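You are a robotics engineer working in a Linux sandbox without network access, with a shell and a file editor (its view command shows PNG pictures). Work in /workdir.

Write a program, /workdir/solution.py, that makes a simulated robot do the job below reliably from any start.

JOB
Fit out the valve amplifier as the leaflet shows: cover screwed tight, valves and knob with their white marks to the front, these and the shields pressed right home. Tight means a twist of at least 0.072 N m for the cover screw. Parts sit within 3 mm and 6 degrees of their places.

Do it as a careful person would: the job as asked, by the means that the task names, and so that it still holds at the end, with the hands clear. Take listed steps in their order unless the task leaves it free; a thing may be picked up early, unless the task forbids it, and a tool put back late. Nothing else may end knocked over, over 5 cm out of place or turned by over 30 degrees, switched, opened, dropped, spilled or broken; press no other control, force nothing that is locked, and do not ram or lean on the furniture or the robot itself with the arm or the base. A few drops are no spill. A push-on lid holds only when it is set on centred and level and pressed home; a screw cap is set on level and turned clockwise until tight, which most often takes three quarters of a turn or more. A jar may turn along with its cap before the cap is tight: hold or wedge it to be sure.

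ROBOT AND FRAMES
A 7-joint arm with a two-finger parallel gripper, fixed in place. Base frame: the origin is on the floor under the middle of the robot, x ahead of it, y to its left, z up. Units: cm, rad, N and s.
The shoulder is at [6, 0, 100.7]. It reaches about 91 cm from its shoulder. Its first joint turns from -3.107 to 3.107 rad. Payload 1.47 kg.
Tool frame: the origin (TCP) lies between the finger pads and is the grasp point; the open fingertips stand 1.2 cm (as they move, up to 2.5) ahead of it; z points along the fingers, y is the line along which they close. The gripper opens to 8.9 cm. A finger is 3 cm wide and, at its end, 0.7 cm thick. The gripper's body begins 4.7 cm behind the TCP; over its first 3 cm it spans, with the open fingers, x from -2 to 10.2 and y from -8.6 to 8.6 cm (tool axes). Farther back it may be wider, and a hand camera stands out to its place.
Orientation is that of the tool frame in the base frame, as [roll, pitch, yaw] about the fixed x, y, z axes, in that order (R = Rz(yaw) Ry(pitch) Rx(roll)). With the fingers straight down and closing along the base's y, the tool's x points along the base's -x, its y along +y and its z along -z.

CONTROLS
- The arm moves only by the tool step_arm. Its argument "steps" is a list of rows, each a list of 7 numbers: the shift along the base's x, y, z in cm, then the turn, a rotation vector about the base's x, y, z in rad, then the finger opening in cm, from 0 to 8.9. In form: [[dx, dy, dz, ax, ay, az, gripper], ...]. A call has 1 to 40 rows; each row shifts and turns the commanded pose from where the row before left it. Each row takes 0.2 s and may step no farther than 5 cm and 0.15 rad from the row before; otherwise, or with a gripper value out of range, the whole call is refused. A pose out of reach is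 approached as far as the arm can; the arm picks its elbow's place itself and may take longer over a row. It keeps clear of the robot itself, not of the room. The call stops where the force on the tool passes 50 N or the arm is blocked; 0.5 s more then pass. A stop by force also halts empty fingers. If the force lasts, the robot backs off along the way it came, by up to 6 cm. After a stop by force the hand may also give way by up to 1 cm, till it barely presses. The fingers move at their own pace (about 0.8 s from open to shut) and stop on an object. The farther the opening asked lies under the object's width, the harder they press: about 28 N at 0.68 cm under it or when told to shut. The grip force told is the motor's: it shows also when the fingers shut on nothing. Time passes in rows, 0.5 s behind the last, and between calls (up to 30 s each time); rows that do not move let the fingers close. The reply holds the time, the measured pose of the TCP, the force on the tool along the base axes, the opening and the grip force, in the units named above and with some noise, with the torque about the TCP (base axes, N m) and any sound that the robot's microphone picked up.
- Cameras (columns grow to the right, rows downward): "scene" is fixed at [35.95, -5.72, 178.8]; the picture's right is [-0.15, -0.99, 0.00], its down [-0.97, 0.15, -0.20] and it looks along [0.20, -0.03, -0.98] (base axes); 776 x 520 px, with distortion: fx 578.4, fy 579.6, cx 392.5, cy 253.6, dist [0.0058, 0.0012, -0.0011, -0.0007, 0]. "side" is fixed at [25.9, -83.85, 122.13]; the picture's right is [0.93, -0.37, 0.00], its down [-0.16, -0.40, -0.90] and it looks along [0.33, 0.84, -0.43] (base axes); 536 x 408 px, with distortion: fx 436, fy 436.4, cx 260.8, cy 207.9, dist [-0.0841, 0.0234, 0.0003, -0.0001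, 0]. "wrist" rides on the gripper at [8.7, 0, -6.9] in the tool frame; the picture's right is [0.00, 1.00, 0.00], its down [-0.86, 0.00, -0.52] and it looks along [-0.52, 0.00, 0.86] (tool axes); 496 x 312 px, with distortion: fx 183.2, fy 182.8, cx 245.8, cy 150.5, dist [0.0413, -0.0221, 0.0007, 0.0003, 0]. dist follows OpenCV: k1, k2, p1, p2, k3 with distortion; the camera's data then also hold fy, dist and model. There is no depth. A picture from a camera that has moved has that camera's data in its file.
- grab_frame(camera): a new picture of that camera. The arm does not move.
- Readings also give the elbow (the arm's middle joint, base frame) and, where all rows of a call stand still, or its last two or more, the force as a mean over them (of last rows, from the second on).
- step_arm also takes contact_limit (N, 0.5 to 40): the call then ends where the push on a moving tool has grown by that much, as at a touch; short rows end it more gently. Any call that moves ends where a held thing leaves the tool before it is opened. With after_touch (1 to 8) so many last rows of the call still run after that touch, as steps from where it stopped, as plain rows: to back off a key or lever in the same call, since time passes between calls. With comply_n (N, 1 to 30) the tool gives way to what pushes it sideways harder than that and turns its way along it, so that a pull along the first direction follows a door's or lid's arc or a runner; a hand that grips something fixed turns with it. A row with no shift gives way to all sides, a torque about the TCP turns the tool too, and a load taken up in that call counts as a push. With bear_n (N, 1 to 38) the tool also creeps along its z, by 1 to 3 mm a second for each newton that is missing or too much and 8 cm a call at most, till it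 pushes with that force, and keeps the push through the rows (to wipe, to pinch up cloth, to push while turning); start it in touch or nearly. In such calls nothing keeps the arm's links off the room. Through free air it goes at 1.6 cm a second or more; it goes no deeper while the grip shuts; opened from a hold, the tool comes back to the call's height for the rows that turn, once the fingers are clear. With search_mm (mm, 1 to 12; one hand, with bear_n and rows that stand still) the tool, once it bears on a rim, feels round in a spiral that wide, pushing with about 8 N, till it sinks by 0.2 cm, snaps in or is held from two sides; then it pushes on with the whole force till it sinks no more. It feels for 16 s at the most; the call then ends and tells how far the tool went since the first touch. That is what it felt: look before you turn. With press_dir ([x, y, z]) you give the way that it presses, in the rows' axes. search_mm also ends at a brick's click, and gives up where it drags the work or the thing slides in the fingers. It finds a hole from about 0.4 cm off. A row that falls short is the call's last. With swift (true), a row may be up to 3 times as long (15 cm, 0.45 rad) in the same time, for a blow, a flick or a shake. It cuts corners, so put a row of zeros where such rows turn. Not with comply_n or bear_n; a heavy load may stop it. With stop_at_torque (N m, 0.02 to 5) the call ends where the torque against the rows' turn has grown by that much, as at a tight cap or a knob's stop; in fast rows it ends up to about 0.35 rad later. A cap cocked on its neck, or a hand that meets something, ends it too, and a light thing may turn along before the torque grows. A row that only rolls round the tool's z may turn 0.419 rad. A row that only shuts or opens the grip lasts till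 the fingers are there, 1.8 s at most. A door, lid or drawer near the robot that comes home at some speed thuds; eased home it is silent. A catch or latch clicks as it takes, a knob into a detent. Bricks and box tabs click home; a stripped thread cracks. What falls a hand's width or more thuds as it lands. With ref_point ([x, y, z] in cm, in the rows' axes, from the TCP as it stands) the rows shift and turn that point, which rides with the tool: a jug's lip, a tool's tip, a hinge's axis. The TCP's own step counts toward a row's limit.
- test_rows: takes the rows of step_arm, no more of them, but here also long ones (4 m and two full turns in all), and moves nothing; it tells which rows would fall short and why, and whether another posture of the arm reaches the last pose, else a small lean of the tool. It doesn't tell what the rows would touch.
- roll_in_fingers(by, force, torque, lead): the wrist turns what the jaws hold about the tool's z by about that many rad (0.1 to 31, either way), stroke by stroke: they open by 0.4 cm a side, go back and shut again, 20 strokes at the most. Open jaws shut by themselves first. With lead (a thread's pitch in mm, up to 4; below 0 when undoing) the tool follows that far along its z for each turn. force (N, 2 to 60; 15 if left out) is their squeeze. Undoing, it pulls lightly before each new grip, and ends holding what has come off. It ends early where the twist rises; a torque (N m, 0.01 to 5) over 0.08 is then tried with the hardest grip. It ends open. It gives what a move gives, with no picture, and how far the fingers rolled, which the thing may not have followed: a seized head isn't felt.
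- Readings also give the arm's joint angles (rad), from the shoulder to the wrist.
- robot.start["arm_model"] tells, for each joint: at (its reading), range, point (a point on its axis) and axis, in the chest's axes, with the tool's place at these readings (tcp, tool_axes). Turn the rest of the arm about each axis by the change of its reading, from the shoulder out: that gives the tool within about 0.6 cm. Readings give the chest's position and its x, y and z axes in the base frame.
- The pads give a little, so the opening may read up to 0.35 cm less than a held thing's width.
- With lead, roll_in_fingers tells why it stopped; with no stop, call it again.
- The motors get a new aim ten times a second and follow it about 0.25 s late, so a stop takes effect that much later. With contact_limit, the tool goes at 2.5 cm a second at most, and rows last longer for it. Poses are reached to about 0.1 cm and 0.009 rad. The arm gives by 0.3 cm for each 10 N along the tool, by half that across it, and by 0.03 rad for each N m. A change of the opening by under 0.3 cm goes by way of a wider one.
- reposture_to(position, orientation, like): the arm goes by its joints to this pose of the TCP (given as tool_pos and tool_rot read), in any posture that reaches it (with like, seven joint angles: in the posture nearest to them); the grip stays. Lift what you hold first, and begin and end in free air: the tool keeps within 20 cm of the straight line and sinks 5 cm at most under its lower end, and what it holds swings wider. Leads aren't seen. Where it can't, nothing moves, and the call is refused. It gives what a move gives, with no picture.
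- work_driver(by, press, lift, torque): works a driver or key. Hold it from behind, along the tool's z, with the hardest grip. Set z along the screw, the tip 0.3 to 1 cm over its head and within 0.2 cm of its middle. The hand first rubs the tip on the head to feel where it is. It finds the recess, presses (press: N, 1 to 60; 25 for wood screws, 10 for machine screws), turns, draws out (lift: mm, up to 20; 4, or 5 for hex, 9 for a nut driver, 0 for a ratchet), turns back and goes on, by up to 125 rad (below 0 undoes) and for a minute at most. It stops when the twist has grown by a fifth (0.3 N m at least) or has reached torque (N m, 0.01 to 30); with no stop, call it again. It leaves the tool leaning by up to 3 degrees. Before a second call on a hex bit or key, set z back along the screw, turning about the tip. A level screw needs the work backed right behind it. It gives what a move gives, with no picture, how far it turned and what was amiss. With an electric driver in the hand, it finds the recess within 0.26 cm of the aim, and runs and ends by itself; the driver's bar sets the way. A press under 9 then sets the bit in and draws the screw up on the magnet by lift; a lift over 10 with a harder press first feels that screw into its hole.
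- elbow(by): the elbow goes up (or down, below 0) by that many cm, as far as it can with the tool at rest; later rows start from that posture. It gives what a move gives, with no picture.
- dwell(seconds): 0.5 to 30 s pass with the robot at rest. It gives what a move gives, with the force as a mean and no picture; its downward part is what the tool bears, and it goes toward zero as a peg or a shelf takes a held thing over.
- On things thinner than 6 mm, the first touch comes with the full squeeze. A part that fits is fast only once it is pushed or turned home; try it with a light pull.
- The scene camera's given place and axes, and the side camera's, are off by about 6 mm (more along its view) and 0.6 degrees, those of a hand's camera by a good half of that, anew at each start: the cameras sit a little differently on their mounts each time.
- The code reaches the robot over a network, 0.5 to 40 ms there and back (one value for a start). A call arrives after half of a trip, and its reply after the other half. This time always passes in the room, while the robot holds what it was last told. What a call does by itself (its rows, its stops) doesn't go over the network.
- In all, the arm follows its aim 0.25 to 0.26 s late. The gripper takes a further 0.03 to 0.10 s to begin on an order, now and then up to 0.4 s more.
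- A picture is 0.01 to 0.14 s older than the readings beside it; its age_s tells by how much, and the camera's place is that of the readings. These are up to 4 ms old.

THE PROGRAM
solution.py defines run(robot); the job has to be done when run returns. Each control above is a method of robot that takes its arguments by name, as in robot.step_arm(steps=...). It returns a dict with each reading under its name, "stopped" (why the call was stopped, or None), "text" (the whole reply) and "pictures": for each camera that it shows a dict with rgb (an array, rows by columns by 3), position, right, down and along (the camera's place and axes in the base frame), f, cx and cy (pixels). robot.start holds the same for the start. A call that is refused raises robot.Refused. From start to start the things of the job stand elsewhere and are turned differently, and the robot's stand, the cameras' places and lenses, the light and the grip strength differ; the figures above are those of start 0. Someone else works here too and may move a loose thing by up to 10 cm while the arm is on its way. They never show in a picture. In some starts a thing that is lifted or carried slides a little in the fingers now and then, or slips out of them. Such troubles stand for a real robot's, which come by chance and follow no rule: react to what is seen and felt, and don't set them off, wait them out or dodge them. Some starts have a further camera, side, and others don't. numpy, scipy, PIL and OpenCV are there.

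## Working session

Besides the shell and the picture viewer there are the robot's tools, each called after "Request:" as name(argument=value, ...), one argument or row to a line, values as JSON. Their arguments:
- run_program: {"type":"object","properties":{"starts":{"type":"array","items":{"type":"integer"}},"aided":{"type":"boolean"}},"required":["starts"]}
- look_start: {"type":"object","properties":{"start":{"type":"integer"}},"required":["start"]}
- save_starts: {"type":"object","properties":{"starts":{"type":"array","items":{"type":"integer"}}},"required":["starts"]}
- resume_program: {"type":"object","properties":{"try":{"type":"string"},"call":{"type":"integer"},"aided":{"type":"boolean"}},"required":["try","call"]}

Start 0 reads:
t: 0.0
tool_pos: [35.29, 31.18, 102.25]
tool_rot: [-3.142, 0.0, 3.14]
force: [0.6, 0.4, -1.4]
moment: [0.06, 0.01, 0.01]
finger_gap: 8.87
gripper_force: 0.0
joint angles: [0.806, -0.169, 0.009, 2.063, 0.002, 1.246, -2.325]
elbow: [6.12, 0.24, 130.7]
chest position: [-0.01, 0.02, 100.7]
chest axes: [[1.0, -0.0004, 0.0], [0.0004, 1.0, 0.0], [0.0, 0.0, 1.0]]
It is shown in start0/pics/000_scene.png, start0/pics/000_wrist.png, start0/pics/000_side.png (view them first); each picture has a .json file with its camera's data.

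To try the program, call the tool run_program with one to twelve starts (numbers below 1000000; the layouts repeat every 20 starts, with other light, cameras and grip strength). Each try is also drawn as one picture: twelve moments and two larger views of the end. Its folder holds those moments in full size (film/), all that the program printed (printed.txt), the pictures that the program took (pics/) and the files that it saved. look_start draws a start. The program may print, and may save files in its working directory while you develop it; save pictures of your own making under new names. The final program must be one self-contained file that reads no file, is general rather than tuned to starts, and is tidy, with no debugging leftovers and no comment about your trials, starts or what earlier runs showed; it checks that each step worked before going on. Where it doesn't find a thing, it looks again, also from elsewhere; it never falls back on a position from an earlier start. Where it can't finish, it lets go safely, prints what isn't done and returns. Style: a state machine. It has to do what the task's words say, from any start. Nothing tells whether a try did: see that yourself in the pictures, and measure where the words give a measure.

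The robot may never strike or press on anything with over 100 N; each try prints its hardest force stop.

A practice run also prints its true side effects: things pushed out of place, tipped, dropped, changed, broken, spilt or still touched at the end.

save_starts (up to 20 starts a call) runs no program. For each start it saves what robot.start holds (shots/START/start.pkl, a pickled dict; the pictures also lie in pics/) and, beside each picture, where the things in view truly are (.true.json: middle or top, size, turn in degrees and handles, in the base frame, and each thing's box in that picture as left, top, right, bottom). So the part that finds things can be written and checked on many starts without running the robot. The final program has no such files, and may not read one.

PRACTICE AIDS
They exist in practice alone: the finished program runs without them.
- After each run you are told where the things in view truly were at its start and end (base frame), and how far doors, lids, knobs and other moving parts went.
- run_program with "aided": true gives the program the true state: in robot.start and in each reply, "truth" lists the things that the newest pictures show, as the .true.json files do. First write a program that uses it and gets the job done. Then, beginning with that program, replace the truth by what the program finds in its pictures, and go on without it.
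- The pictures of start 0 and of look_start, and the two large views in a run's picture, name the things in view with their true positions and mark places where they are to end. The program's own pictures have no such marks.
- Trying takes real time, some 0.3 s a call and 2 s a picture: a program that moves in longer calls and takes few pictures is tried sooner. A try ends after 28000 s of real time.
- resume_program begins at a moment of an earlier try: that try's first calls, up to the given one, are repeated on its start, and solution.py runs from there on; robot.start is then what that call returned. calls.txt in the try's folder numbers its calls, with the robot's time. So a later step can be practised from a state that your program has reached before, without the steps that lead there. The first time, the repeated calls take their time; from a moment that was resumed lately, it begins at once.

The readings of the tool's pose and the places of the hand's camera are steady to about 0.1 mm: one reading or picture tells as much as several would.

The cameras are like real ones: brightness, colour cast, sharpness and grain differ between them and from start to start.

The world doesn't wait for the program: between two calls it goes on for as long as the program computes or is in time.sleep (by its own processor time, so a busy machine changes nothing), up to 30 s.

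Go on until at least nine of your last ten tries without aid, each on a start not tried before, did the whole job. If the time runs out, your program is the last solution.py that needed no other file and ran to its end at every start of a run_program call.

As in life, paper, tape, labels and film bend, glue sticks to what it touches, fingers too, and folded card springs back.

```bash
cd /workdir; ls -laR . | head -50; cat start0/pics/*.json; nproc; free -g; python3 -c "import numpy, scipy, cv2, PIL; print(numpy.__version__, scipy.__version__, cv2.__version__, PIL.__version__)"; python3 --version
```

```text
.:
total 16
drwxr-xr-x  4 agent agent 4096 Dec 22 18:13 .
drwxr-xr-x 22 root  root  4096 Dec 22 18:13 ..
drwxr-xr-x  2 agent agent 4096 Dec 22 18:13 pics
drwxr-xr-x  3 agent agent 4096 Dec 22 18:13 start0

./pics:
total 8
drwxr-xr-x 2 agent agent 4096 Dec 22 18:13 .
drwxr-xr-x 4 agent agent 4096 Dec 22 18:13 ..

./start0:
total 12
drwxr-xr-x 3 agent agent 4096 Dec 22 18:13 .
drwxr-xr-x 4 agent agent 4096 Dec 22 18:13 ..
drwxr-xr-x 2 agent agent 4096 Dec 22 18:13 pics

./start0/pics:
total 1052
drwxr-xr-x 2 agent agent   4096 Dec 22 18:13 .
drwxr-xr-x 3 agent agent   4096 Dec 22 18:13 ..
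-rw-r--r-- 1 agent agent    272 Jan  1  1970 000_scene.json
-rw-r--r-- 1 agent agent 536831 Jan  1  1970 000_scene.png
-rw-r--r-- 1 agent agent    275 Jan  1  1970 000_side.json
-rw-r--r-- 1 agent agent 311653 Jan  1  1970 000_side.png
-rw-r--r-- 1 agent agent    272 Jan  1  1970 000_wrist.json
-rw-r--r-- 1 agent agent 197922 Jan  1  1970 000_wrist.png
{"position": [35.95, -5.72, 178.8], "right": [-0.1481, -0.989, 0.0], "down": [-0.9692, 0.1452, -0.1991], "along": [0.1969, -0.0295, -0.98], "f": 578.4, "cx": 392.5, "cy": 253.6, "fy": 579.6, "dist": [0.0058, 0.0012, -0.0011, -0.0007, 0], "model": "radial", "age_s": 0.069}{"position": [25.9, -83.85, 122.13], "right": [0.9302, -0.3671, 0.0], "down": [-0.1586, -0.4017, -0.9019], "along": [0.3311, 0.8389, -0.4319], "f": 436.0, "cx": 260.8, "cy": 207.9, "fy": 436.4, "dist": [-0.0841, 0.0234, 0.0003, -0.0001, 0], "model": "radial", "age_s": 0.072}{"position": [26.75, 31.13, 109.31], "right": [0.0012, 1.0, 0.0003], "down": [0.8563, -0.0013, 0.5165], "along": [0.5165, -0.0004, -0.8563], "f": 183.2, "cx": 245.8, "cy": 150.5, "fy": 182.8, "dist": [0.0413, -0.0221, 0.0007, 0.0003, 0], "model": "radial", "age_s": 0.063}2
               total        used        free      shared  buff/cache   available
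Mem:               3           0           3           0           0           3
Swap:              0           0           0
2.3.5 1.16.1 4.12.0 12.3.0
Python 3.13.15
```

View /workdir/start0/pics/000_scene.png

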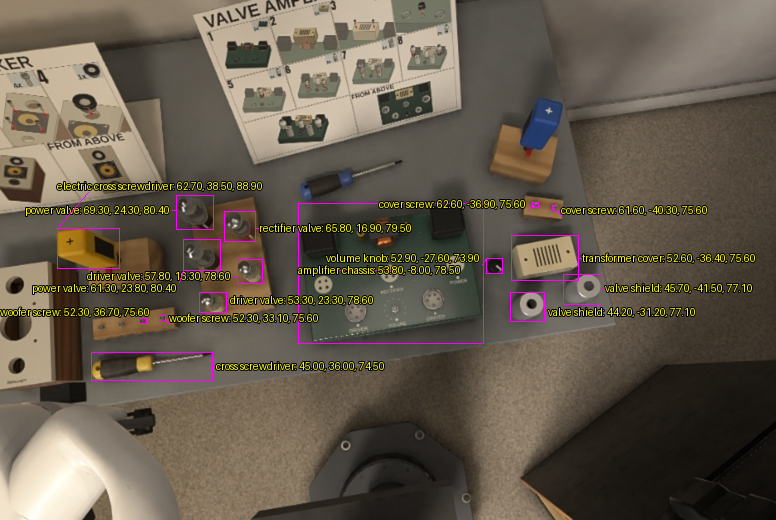

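View /workdir/start0/pics/000_wrist.png

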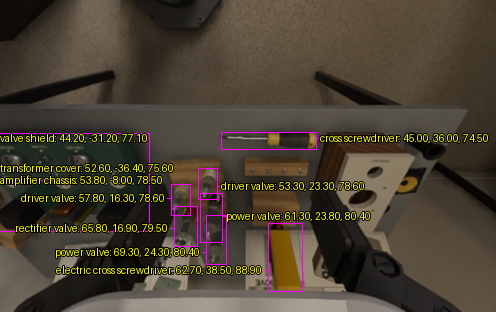

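View /workdir/start0/pics/000_side.png

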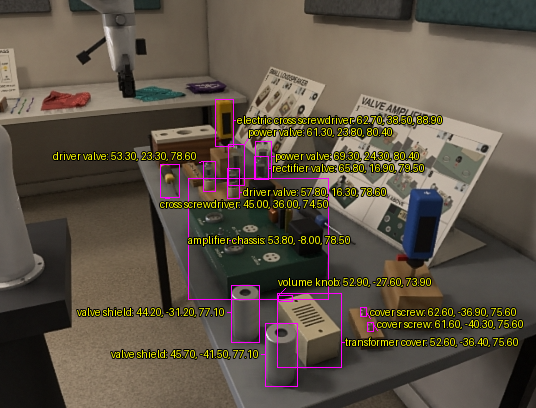

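Request:
save_starts(
  starts=[0,1,2,3,4,5,6,7,8,9,10,11,12,13,14,15,16,17,18,19],
)

```text
shots/0: start.pkl, pics/000_scene.true.json, pics/000_wrist.true.json, pics/000_side.true.json
shots/1: start.pkl, pics/000_scene.true.json, pics/000_wrist.true.json, pics/000_side.true.json
shots/2: start.pkl, pics/000_scene.true.json, pics/000_wrist.true.json, pics/000_side.true.json
shots/3: start.pkl, pics/000_scene.true.json, pics/000_wrist.true.json, pics/000_side.true.json
shots/4: start.pkl, pics/000_scene.true.json, pics/000_wrist.true.json, pics/000_side.true.json
shots/5: start.pkl, pics/000_scene.true.json, pics/000_wrist.true.json, pics/000_side.true.json
shots/6: start.pkl, pics/000_scene.true.json, pics/000_wrist.true.json, pics/000_side.true.json
shots/7: start.pkl, pics/000_scene.true.json, pics/000_wrist.true.json, pics/000_side.true.json
shots/8: start.pkl, pics/000_scene.true.json, pics/000_wrist.true.json, pics/000_side.true.json
shots/9: start.pkl, pics/000_scene.true.json, pics/000_wrist.true.json, pics/000_side.true.json
shots/10: start.pkl, pics/000_scene.true.json, pics/000_wrist.true.json, pics/000_side.true.json
shots/11: start.pkl, pics/000_scene.true.json, pics/000_wrist.true.json, pics/000_side.true.json
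shots/12: start.pkl, pics/000_scene.true.json, pics/000_wrist.true.json, pics/000_side.true.json
shots/13: start.pkl, pics/000_scene.true.json, pics/000_wrist.true.json, pics/000_side.true.json
shots/14: start.pkl, pics/000_scene.true.json, pics/000_wrist.true.json, pics/000_side.true.json
shots/15: start.pkl, pics/000_scene.true.json, pics/000_wrist.true.json, pics/000_side.true.json
shots/16: start.pkl, pics/000_scene.true.json, pics/000_wrist.true.json, pics/000_side.true.json
shots/17: start.pkl, pics/000_scene.true.json, pics/000_wrist.true.json, pics/000_side.true.json
shots/18: start.pkl, pics/000_scene.true.json, pics/000_wrist.true.json, pics/000_side.true.json
shots/19: start.pkl, pics/000_scene.true.json, pics/000_wrist.true.json, pics/000_side.true.json
```

```bash
cd /workdir; ls -la shots/0 shots/0/pics; cat shots/0/pics/000_scene.true.json; echo; python3 -c "
import pickle
d=pickle.load(open('shots/0/start.pkl','rb'))
for k,v in d.items():
    if k=='pictures':
        for c,p in v.items():
            print(c,{a:(b.shape if hasattr(b,'shape') else b) for a,b in p.items()})
    else: print(k,repr(v))
"
```

```text
shots/0:
total 2292
drwxr-xr-x  3 agent agent    4096 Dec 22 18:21 .
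drwxr-xr-x 22 agent agent    4096 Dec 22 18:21 ..
drwxr-xr-x  2 agent agent    4096 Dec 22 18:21 pics
-rw-r--r--  1 agent agent 2334246 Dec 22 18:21 start.pkl

shots/0/pics:
total 1028
drwxr-xr-x 2 agent agent   4096 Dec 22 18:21 .
drwxr-xr-x 3 agent agent   4096 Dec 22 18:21 ..
-rw-r--r-- 1 agent agent    272 Jan  1  1970 000_scene.json
-rw-r--r-- 1 agent agent 526493 Jan  1  1970 000_scene.png
-rw-r--r-- 1 agent agent   2711 Jan  1  1970 000_scene.true.json
-rw-r--r-- 1 agent agent    275 Jan  1  1970 000_side.json
-rw-r--r-- 1 agent agent 298639 Jan  1  1970 000_side.png
-rw-r--r-- 1 agent agent   2654 Jan  1  1970 000_side.true.json
-rw-r--r-- 1 agent agent    272 Jan  1  1970 000_wrist.json
-rw-r--r-- 1 agent agent 189238 Jan  1  1970 000_wrist.png
-rw-r--r-- 1 agent agent   2538 Jan  1  1970 000_wrist.true.json
{"time_s": 0.0, "things": [{"name": "amplifier chassis", "centre": [53.8, -8.0, 78.5], "size": [30.0, 20.0, 11.0], "yaw": -90.0, "tilt": 0, "foot_top_z": [73.0, 84.0], "box": [298, 203, 483, 343]}, {"name": "transformer cover", "centre": [52.6, -36.4, 75.6], "size": [10.0, 5.6, 5.2], "yaw": -88.0, "tilt": 0, "foot_top_z": [73.0, 78.2], "box": [511, 235, 578, 280]}, {"name": "cover screw", "centre": [62.6, -36.9, 75.6], "size": [0.9, 0.9, 2.0], "yaw": 164.0, "tilt": 0, "foot_top_z": [74.6, 76.6], "box": [532, 202, 538, 207]}, {"name": "cover screw", "centre": [61.6, -40.3, 75.6], "size": [0.9, 0.9, 2.0], "yaw": 164.0, "tilt": 0, "foot_top_z": [74.6, 76.6], "box": [552, 205, 557, 210]}, {"name": "volume knob", "centre": [52.9, -27.6, 73.9], "size": [2.8, 2.8, 1.8], "yaw": -50.0, "tilt": 0, "foot_top_z": [73.0, 74.8], "box": [486, 258, 502, 273]}, {"name": "rectifier valve", "centre": [65.8, 16.9, 79.5], "size": [3.6, 3.6, 10.9], "yaw": -141.0, "tilt": 0, "foot_top_z":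 [74.1, 85.0], "box": [224, 211, 255, 241]}, {"name": "driver valve", "centre": [53.3, 23.3, 78.6], "size": [3.0, 3.0, 9.0], "yaw": 159.0, "tilt": 0, "foot_top_z": [74.1, 83.1], "box": [199, 292, 226, 312]}, {"name": "driver valve", "centre": [57.8, 16.3, 78.6], "size": [3.0, 3.0, 9.0], "yaw": -126.0, "tilt": 0, "foot_top_z": [74.1, 83.1], "box": [237, 259, 262, 283]}, {"name": "power valve", "centre": [61.3, 23.8, 80.4], "size": [4.6, 4.6, 12.7], "yaw": 144.0, "tilt": 0, "foot_top_z": [74.1, 86.8], "box": [183, 239, 220, 270]}, {"name": "power valve", "centre": [69.3, 24.3, 80.4], "size": [4.6, 4.6, 12.7], "yaw": -161.0, "tilt": 0, "foot_top_z": [74.1, 86.8], "box": [176, 195, 213, 229]}, {"name": "valve shield", "centre": [44.2, -31.2, 77.1], "size": [4.2, 4.2, 8.1], "yaw": 180.0, "tilt": 0, "foot_top_z": [73.0, 81.1], "box": [510, 292, 544, 321]}, {"name": "valve shield", "centre": [45.7, -41.5, 77.1], "size": [4.2, 4.2, 8.1], "yaw": 179.0, "tilt": 0, "foot_top_z": [73.0, 81.1], "box": [563, 274, 601, 304]}, {"name": "cross screwdriver", "centre": [45.0, 36.0, 74.5], "size": [20.4, 3.4, 3.1], "yaw": -90.0, "tilt": 0, "foot_top_z": [73.0, 76.1], "handles": [[45.0, 41.6, 74.5]], "box": [91, 352, 212, 380]}, {"name": "electric cross screwdriver", "centre": [62.7, 38.5, 88.9], "size": [4.2, 4.2, 13.4], "yaw": -90.0, "tilt": 0, "foot_top_z": [82.2, 95.6], "box": [57, 228, 119, 268]}, {"name": "woofer screw", "centre": [52.3, 33.1, 75.6], "size": [0.9, 0.9, 2.0], "yaw": 180.0, "tilt": 0, "foot_top_z": [74.6, 76.6], "box": [159, 315, 165, 321]}, {"name": "woofer screw", "centre": [52.3, 36.7, 75.6], "size": [0.9, 0.9, 2.0], "yaw": 180.0, "tilt": 0, "foot_top_z": [74.6, 76.6], "box": [139, 318, 146, 323]}]}
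stopped None
text 't: 0.0\ntool_pos: [35.29, 31.18, 102.25]\ntool_rot: [-3.142, 0.0, 3.14]\nforce: [0.6, 0.4, -1.4]\nmoment: [0.06, 0.01, 0.01]\nfinger_gap: 8.87\ngripper_force: 0.0\njoint angles: [0.806, -0.169, 0.009, 2.063, 0.002, 1.246, -2.325]\nelbow: [6.12, 0.24, 130.7]\nchest position: [-0.01, 0.02, 100.7]\nchest axes: [[1.0, -0.0004, 0.0], [0.0004, 1.0, 0.0], [0.0, 0.0, 1.0]]'
t 0.0
tool_pos [35.29, 31.18, 102.25]
tool_rot [-3.142, 0.0, 3.14]
force [0.6, 0.4, -1.4]
moment [0.06, 0.01, 0.01]
finger_gap 8.87
gripper_force 0.0
joint angles [0.806, -0.169, 0.009, 2.063, 0.002, 1.246, -2.325]
elbow [6.12, 0.24, 130.7]
chest position [-0.01, 0.02, 100.7]
chest axes [[1.0, -0.0004, 0.0], [0.0004, 1.0, 0.0], [0.0, 0.0, 1.0]]
scene {'position': (3,), 'right': (3,), 'down': (3,), 'along': (3,), 'f': 578.4, 'cx': 392.5, 'cy': 253.6, 'fy': 579.6, 'dist': (5,), 'model': 'radial', 'age_s': 0.069, 'rgb': (520, 776, 3)}
wrist {'position': (3,), 'right': (3,), 'down': (3,), 'along': (3,), 'f': 183.2, 'cx': 245.8, 'cy': 150.5, 'fy': 182.8, 'dist': (5,), 'model': 'radial', 'age_s': 0.063, 'rgb': (312, 496, 3)}
side {'position': (3,), 'right': (3,), 'down': (3,), 'along': (3,), 'f': 436.0, 'cx': 260.8, 'cy': 207.9, 'fy': 436.4, 'dist': (5,), 'model': 'radial', 'age_s': 0.072, 'rgb': (408, 536, 3)}
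arm_model {'at': [0.80652, -0.16895, 0.0096, 2.0635, 0.00157, 1.24686, -2.32565], 'range': [[-3.05433, 3.05433], [-2.02458, 2.05949], [-3.05433, 3.05433], [-0.05236, 3.15905], [-3.05433, 3.05433], [-1.65806, 3.10669], [-3.05433, 3.05433]], 'point': [[6.0, 0.0, 0.0], [6.0, 0.0, 0.0], [2.59, -3.56, 28.88], [6.14, 0.21, 29.77], [30.08, 25.66, 26.22], [30.08, 25.66, 26.22], [35.29, 31.19, 16.52]], 'axis': [[0.0, 0.0, 1.0], [-0.7219, 0.692, 0.0], [-0.1163, -0.1214, 0.9858], [-0.7284, 0.6852, -0.0016], [0.6499, 0.6902, -0.3182], [-0.728, 0.6855, -0.0001], [0.0001, 0.0, -1.0]], 'slides': [False, False, False, False, False, False, False], 'tcp': [35.29, 31.19, 1.54], 'tool_axes': [[-1.0, 0.0005, -0.0001], [0.0005, 1.0, 0.0], [0.0001, 0.0, -1.0]]}
```

```bash
cd /workdir; mkdir -p v; python3 -c "
import cv2
im=cv2.imread('shots/0/pics/000_scene.png')
cv2.imwrite('v/a.png',cv2.resize(im[0:180,180:480],None,fx=5,fy=5,interpolation=cv2.INTER_CUBIC))
cv2.imwrite('v/b.png',cv2.resize(im[80:380,150:630],None,fx=3,fy=3,interpolation=cv2.INTER_CUBIC))
"
```

```text
(no output)
```

View /workdir/v/a.png

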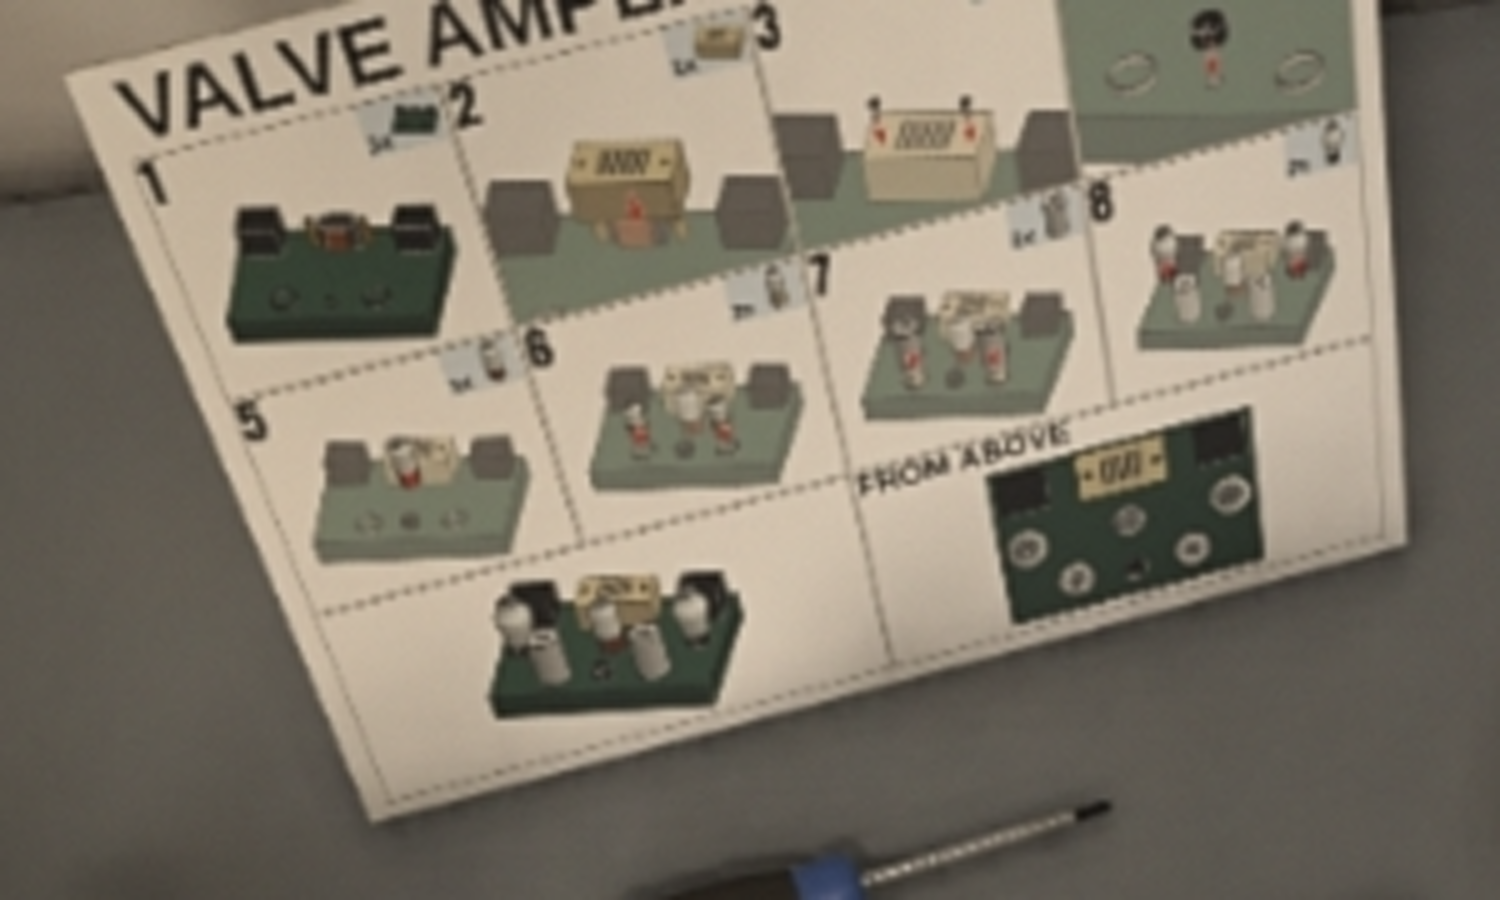

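View /workdir/v/b.png

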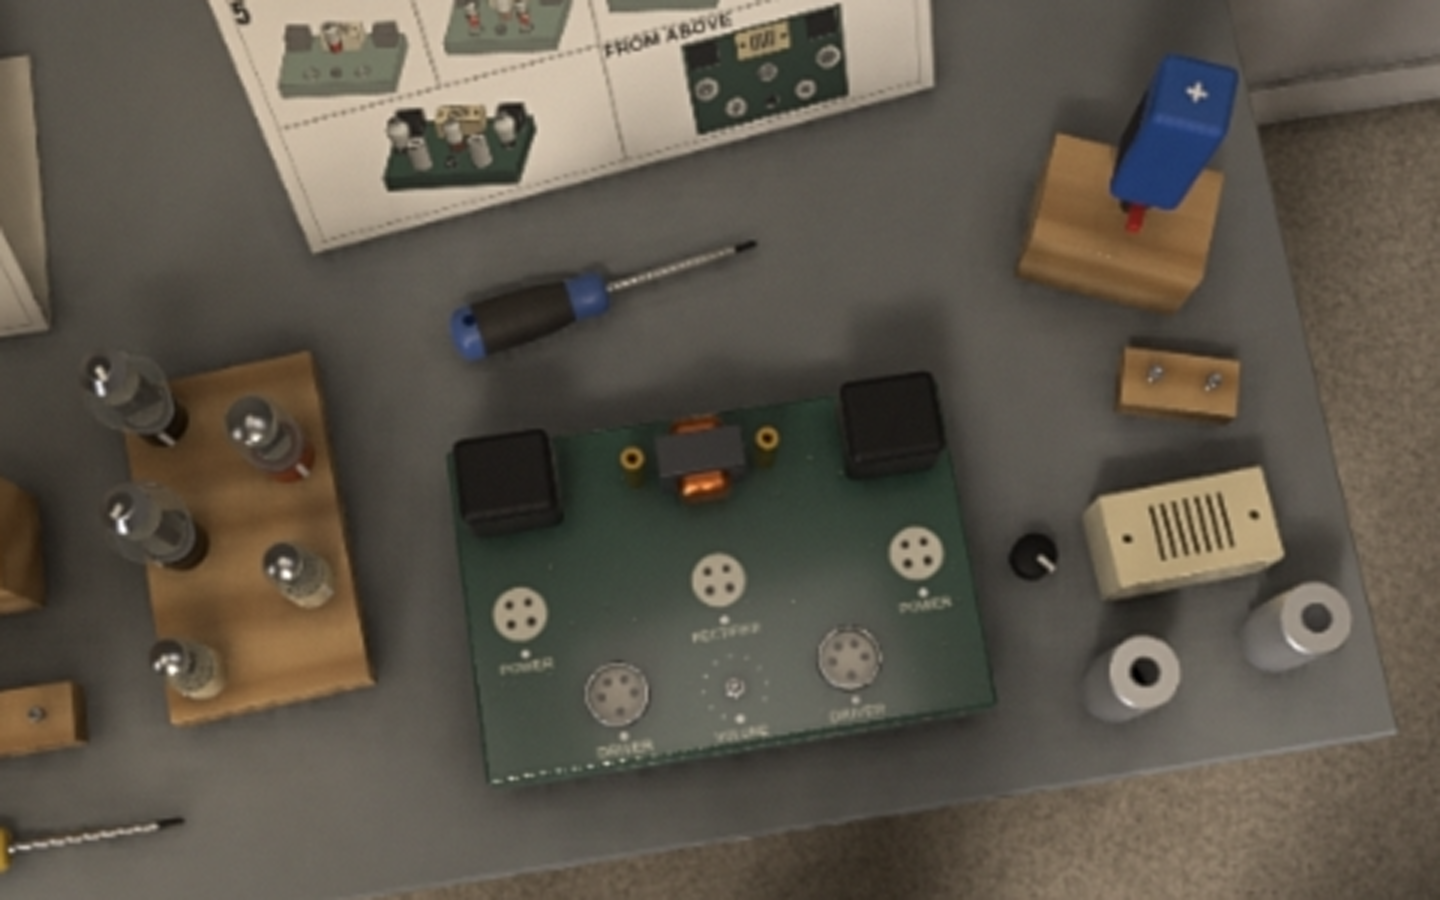

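```bash
cd /workdir; python3 -c "
import cv2, numpy as np
for g in range(5):
    ims=[cv2.imread(f'shots/{i}/pics/000_scene.png') for i in range(g*4,g*4+4)]
    print([i.shape for i in ims])
    ims=[cv2.resize(i,(776,520)) for i in ims]
    cv2.imwrite(f'v/m{g}.png',np.vstack([np.hstack(ims[:2]),np.hstack(ims[2:])]))
"
python3 -c "
import json,pickle
for i in range(20):
    d=pickle.load(open(f'/workdir/shots/{i}/start.pkl','rb'))
    print('---',i,d['tool_pos'],d['tool_rot'],list(d['pictures']),[ (c,list(p['position']),p['f']) for c,p in d['pictures'].items() if c=='scene'])
    t=json.load(open(f'/workdir/shots/{i}/pics/000_scene.true.json'))
    print('; '.join(f\"{x['name']} {x['centre']} {x['yaw']}\" for x in t['things'] if 'woofer' not in x['name']))
"
```

```text
[(520, 776, 3), (520, 776, 3), (520, 776, 3), (520, 776, 3)]
[(520, 776, 3), (520, 776, 3), (520, 776, 3), (520, 776, 3)]
[(520, 776, 3), (520, 776, 3), (520, 776, 3), (520, 776, 3)]
[(520, 776, 3), (520, 776, 3), (520, 776, 3), (520, 776, 3)]
[(520, 776, 3), (520, 776, 3), (520, 776, 3), (520, 776, 3)]
--- 0 [35.29, 31.18, 102.25] [-3.142, 0.0, 3.14] ['scene', 'wrist', 'side'] [('scene', [np.float64(35.95), np.float64(-5.72), np.float64(178.8)], 578.4)]
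amplifier chassis [53.8, -8.0, 78.5] -90.0; transformer cover [52.6, -36.4, 75.6] -88.0; cover screw [62.6, -36.9, 75.6] 164.0; cover screw [61.6, -40.3, 75.6] 164.0; volume knob [52.9, -27.6, 73.9] -50.0; rectifier valve [65.8, 16.9, 79.5] -141.0; driver valve [53.3, 23.3, 78.6] 159.0; driver valve [57.8, 16.3, 78.6] -126.0; power valve [61.3, 23.8, 80.4] 144.0; power valve [69.3, 24.3, 80.4] -161.0; valve shield [44.2, -31.2, 77.1] 180.0; valve shield [45.7, -41.5, 77.1] 179.0; cross screwdriver [45.0, 36.0, 74.5] -90.0; electric cross screwdriver [62.7, 38.5, 88.9] -90.0
--- 1 [36.29, 12.26, 110.82] [3.142, 0.0, 3.141] ['scene', 'wrist', 'side'] [('scene', [np.float64(23.75), np.float64(-28.23), np.float64(171.18)], 498.6)]
amplifier chassis [43.8, 2.0, 78.5] -90.0; transformer cover [45.4, -25.3, 75.6] -81.0; cover screw [55.7, -26.3, 75.6] -175.0; cover screw [56.1, -29.9, 75.6] -175.0; volume knob [55.1, -17.1, 73.9] -27.0; rectifier valve [50.3, 23.2, 79.5] -147.0; driver valve [38.5, 30.7, 78.6] 153.0; driver valve [42.3, 23.4, 78.6] -132.0; power valve [46.5, 30.5, 80.4] 138.0; power valve [54.5, 30.2, 80.4] -167.0; valve shield [35.5, -17.4, 77.1] 31.0; valve shield [37.1, -24.8, 77.1] 152.0; valve rack [46.4, 26.9, 74.3] -92.0; cross screwdriver [61.3, 9.8, 74.5] -86.0
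--- 2 [44.17, -23.23, 109.74] [-3.141, 0.0, -3.141] ['scene', 'wrist', 'side'] [('scene', [np.float64(32.78), np.float64(-6.53), np.float64(171.59)], 675.3)]
amplifier chassis [63.8, 7.0, 78.5] -90.0; transformer cover [65.7, -20.1, 75.6] -88.0; cover screw [74.9, -19.0, 75.6] -180.0; cover screw [74.9, -22.6, 75.6] -180.0; volume knob [82.0, -7.8, 73.9] -10.0; rectifier valve [67.1, 27.9, 79.5] -137.0; driver valve [54.2, 33.4, 78.6] 163.0; driver valve [59.1, 26.9, 78.6] -122.0; power valve [62.1, 34.5, 80.4] 148.0; power valve [70.0, 35.6, 80.4] -157.0; valve shield [56.0, -14.8, 77.1] 48.0; valve shield [54.3, -25.4, 77.1] -154.0; electric cross screwdriver [83.5, -17.8, 88.9] -86.0
--- 3 [44.21, -13.64, 109.83] [-3.142, 0.0, -3.141] ['scene', 'wrist', 'side'] [('scene', [np.float64(37.81), np.float64(24.54), np.float64(170.73)], 506.7)]Traceback (most recent call last):
  File "<string>", line 7, in <module>
    print('; '.join(f"{x['name']} {x['centre']} {x['yaw']}" for x in t['things'] if 'woofer' not in x['name']))
          ~~~~~~~~~^^^^^^^^^^^^^^^^^^^^^^^^^^^^^^^^^^^^^^^^^^^^^^^^^^^^^^^^^^^^^^^^^^^^^^^^^^^^^^^^^^^^^^^^^^^
  File "<string>", line 7, in <genexpr>
    print('; '.join(f"{x['name']} {x['centre']} {x['yaw']}" for x in t['things'] if 'woofer' not in x['name']))
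                                                 ~^^^^^^^
KeyError: 'yaw'
```

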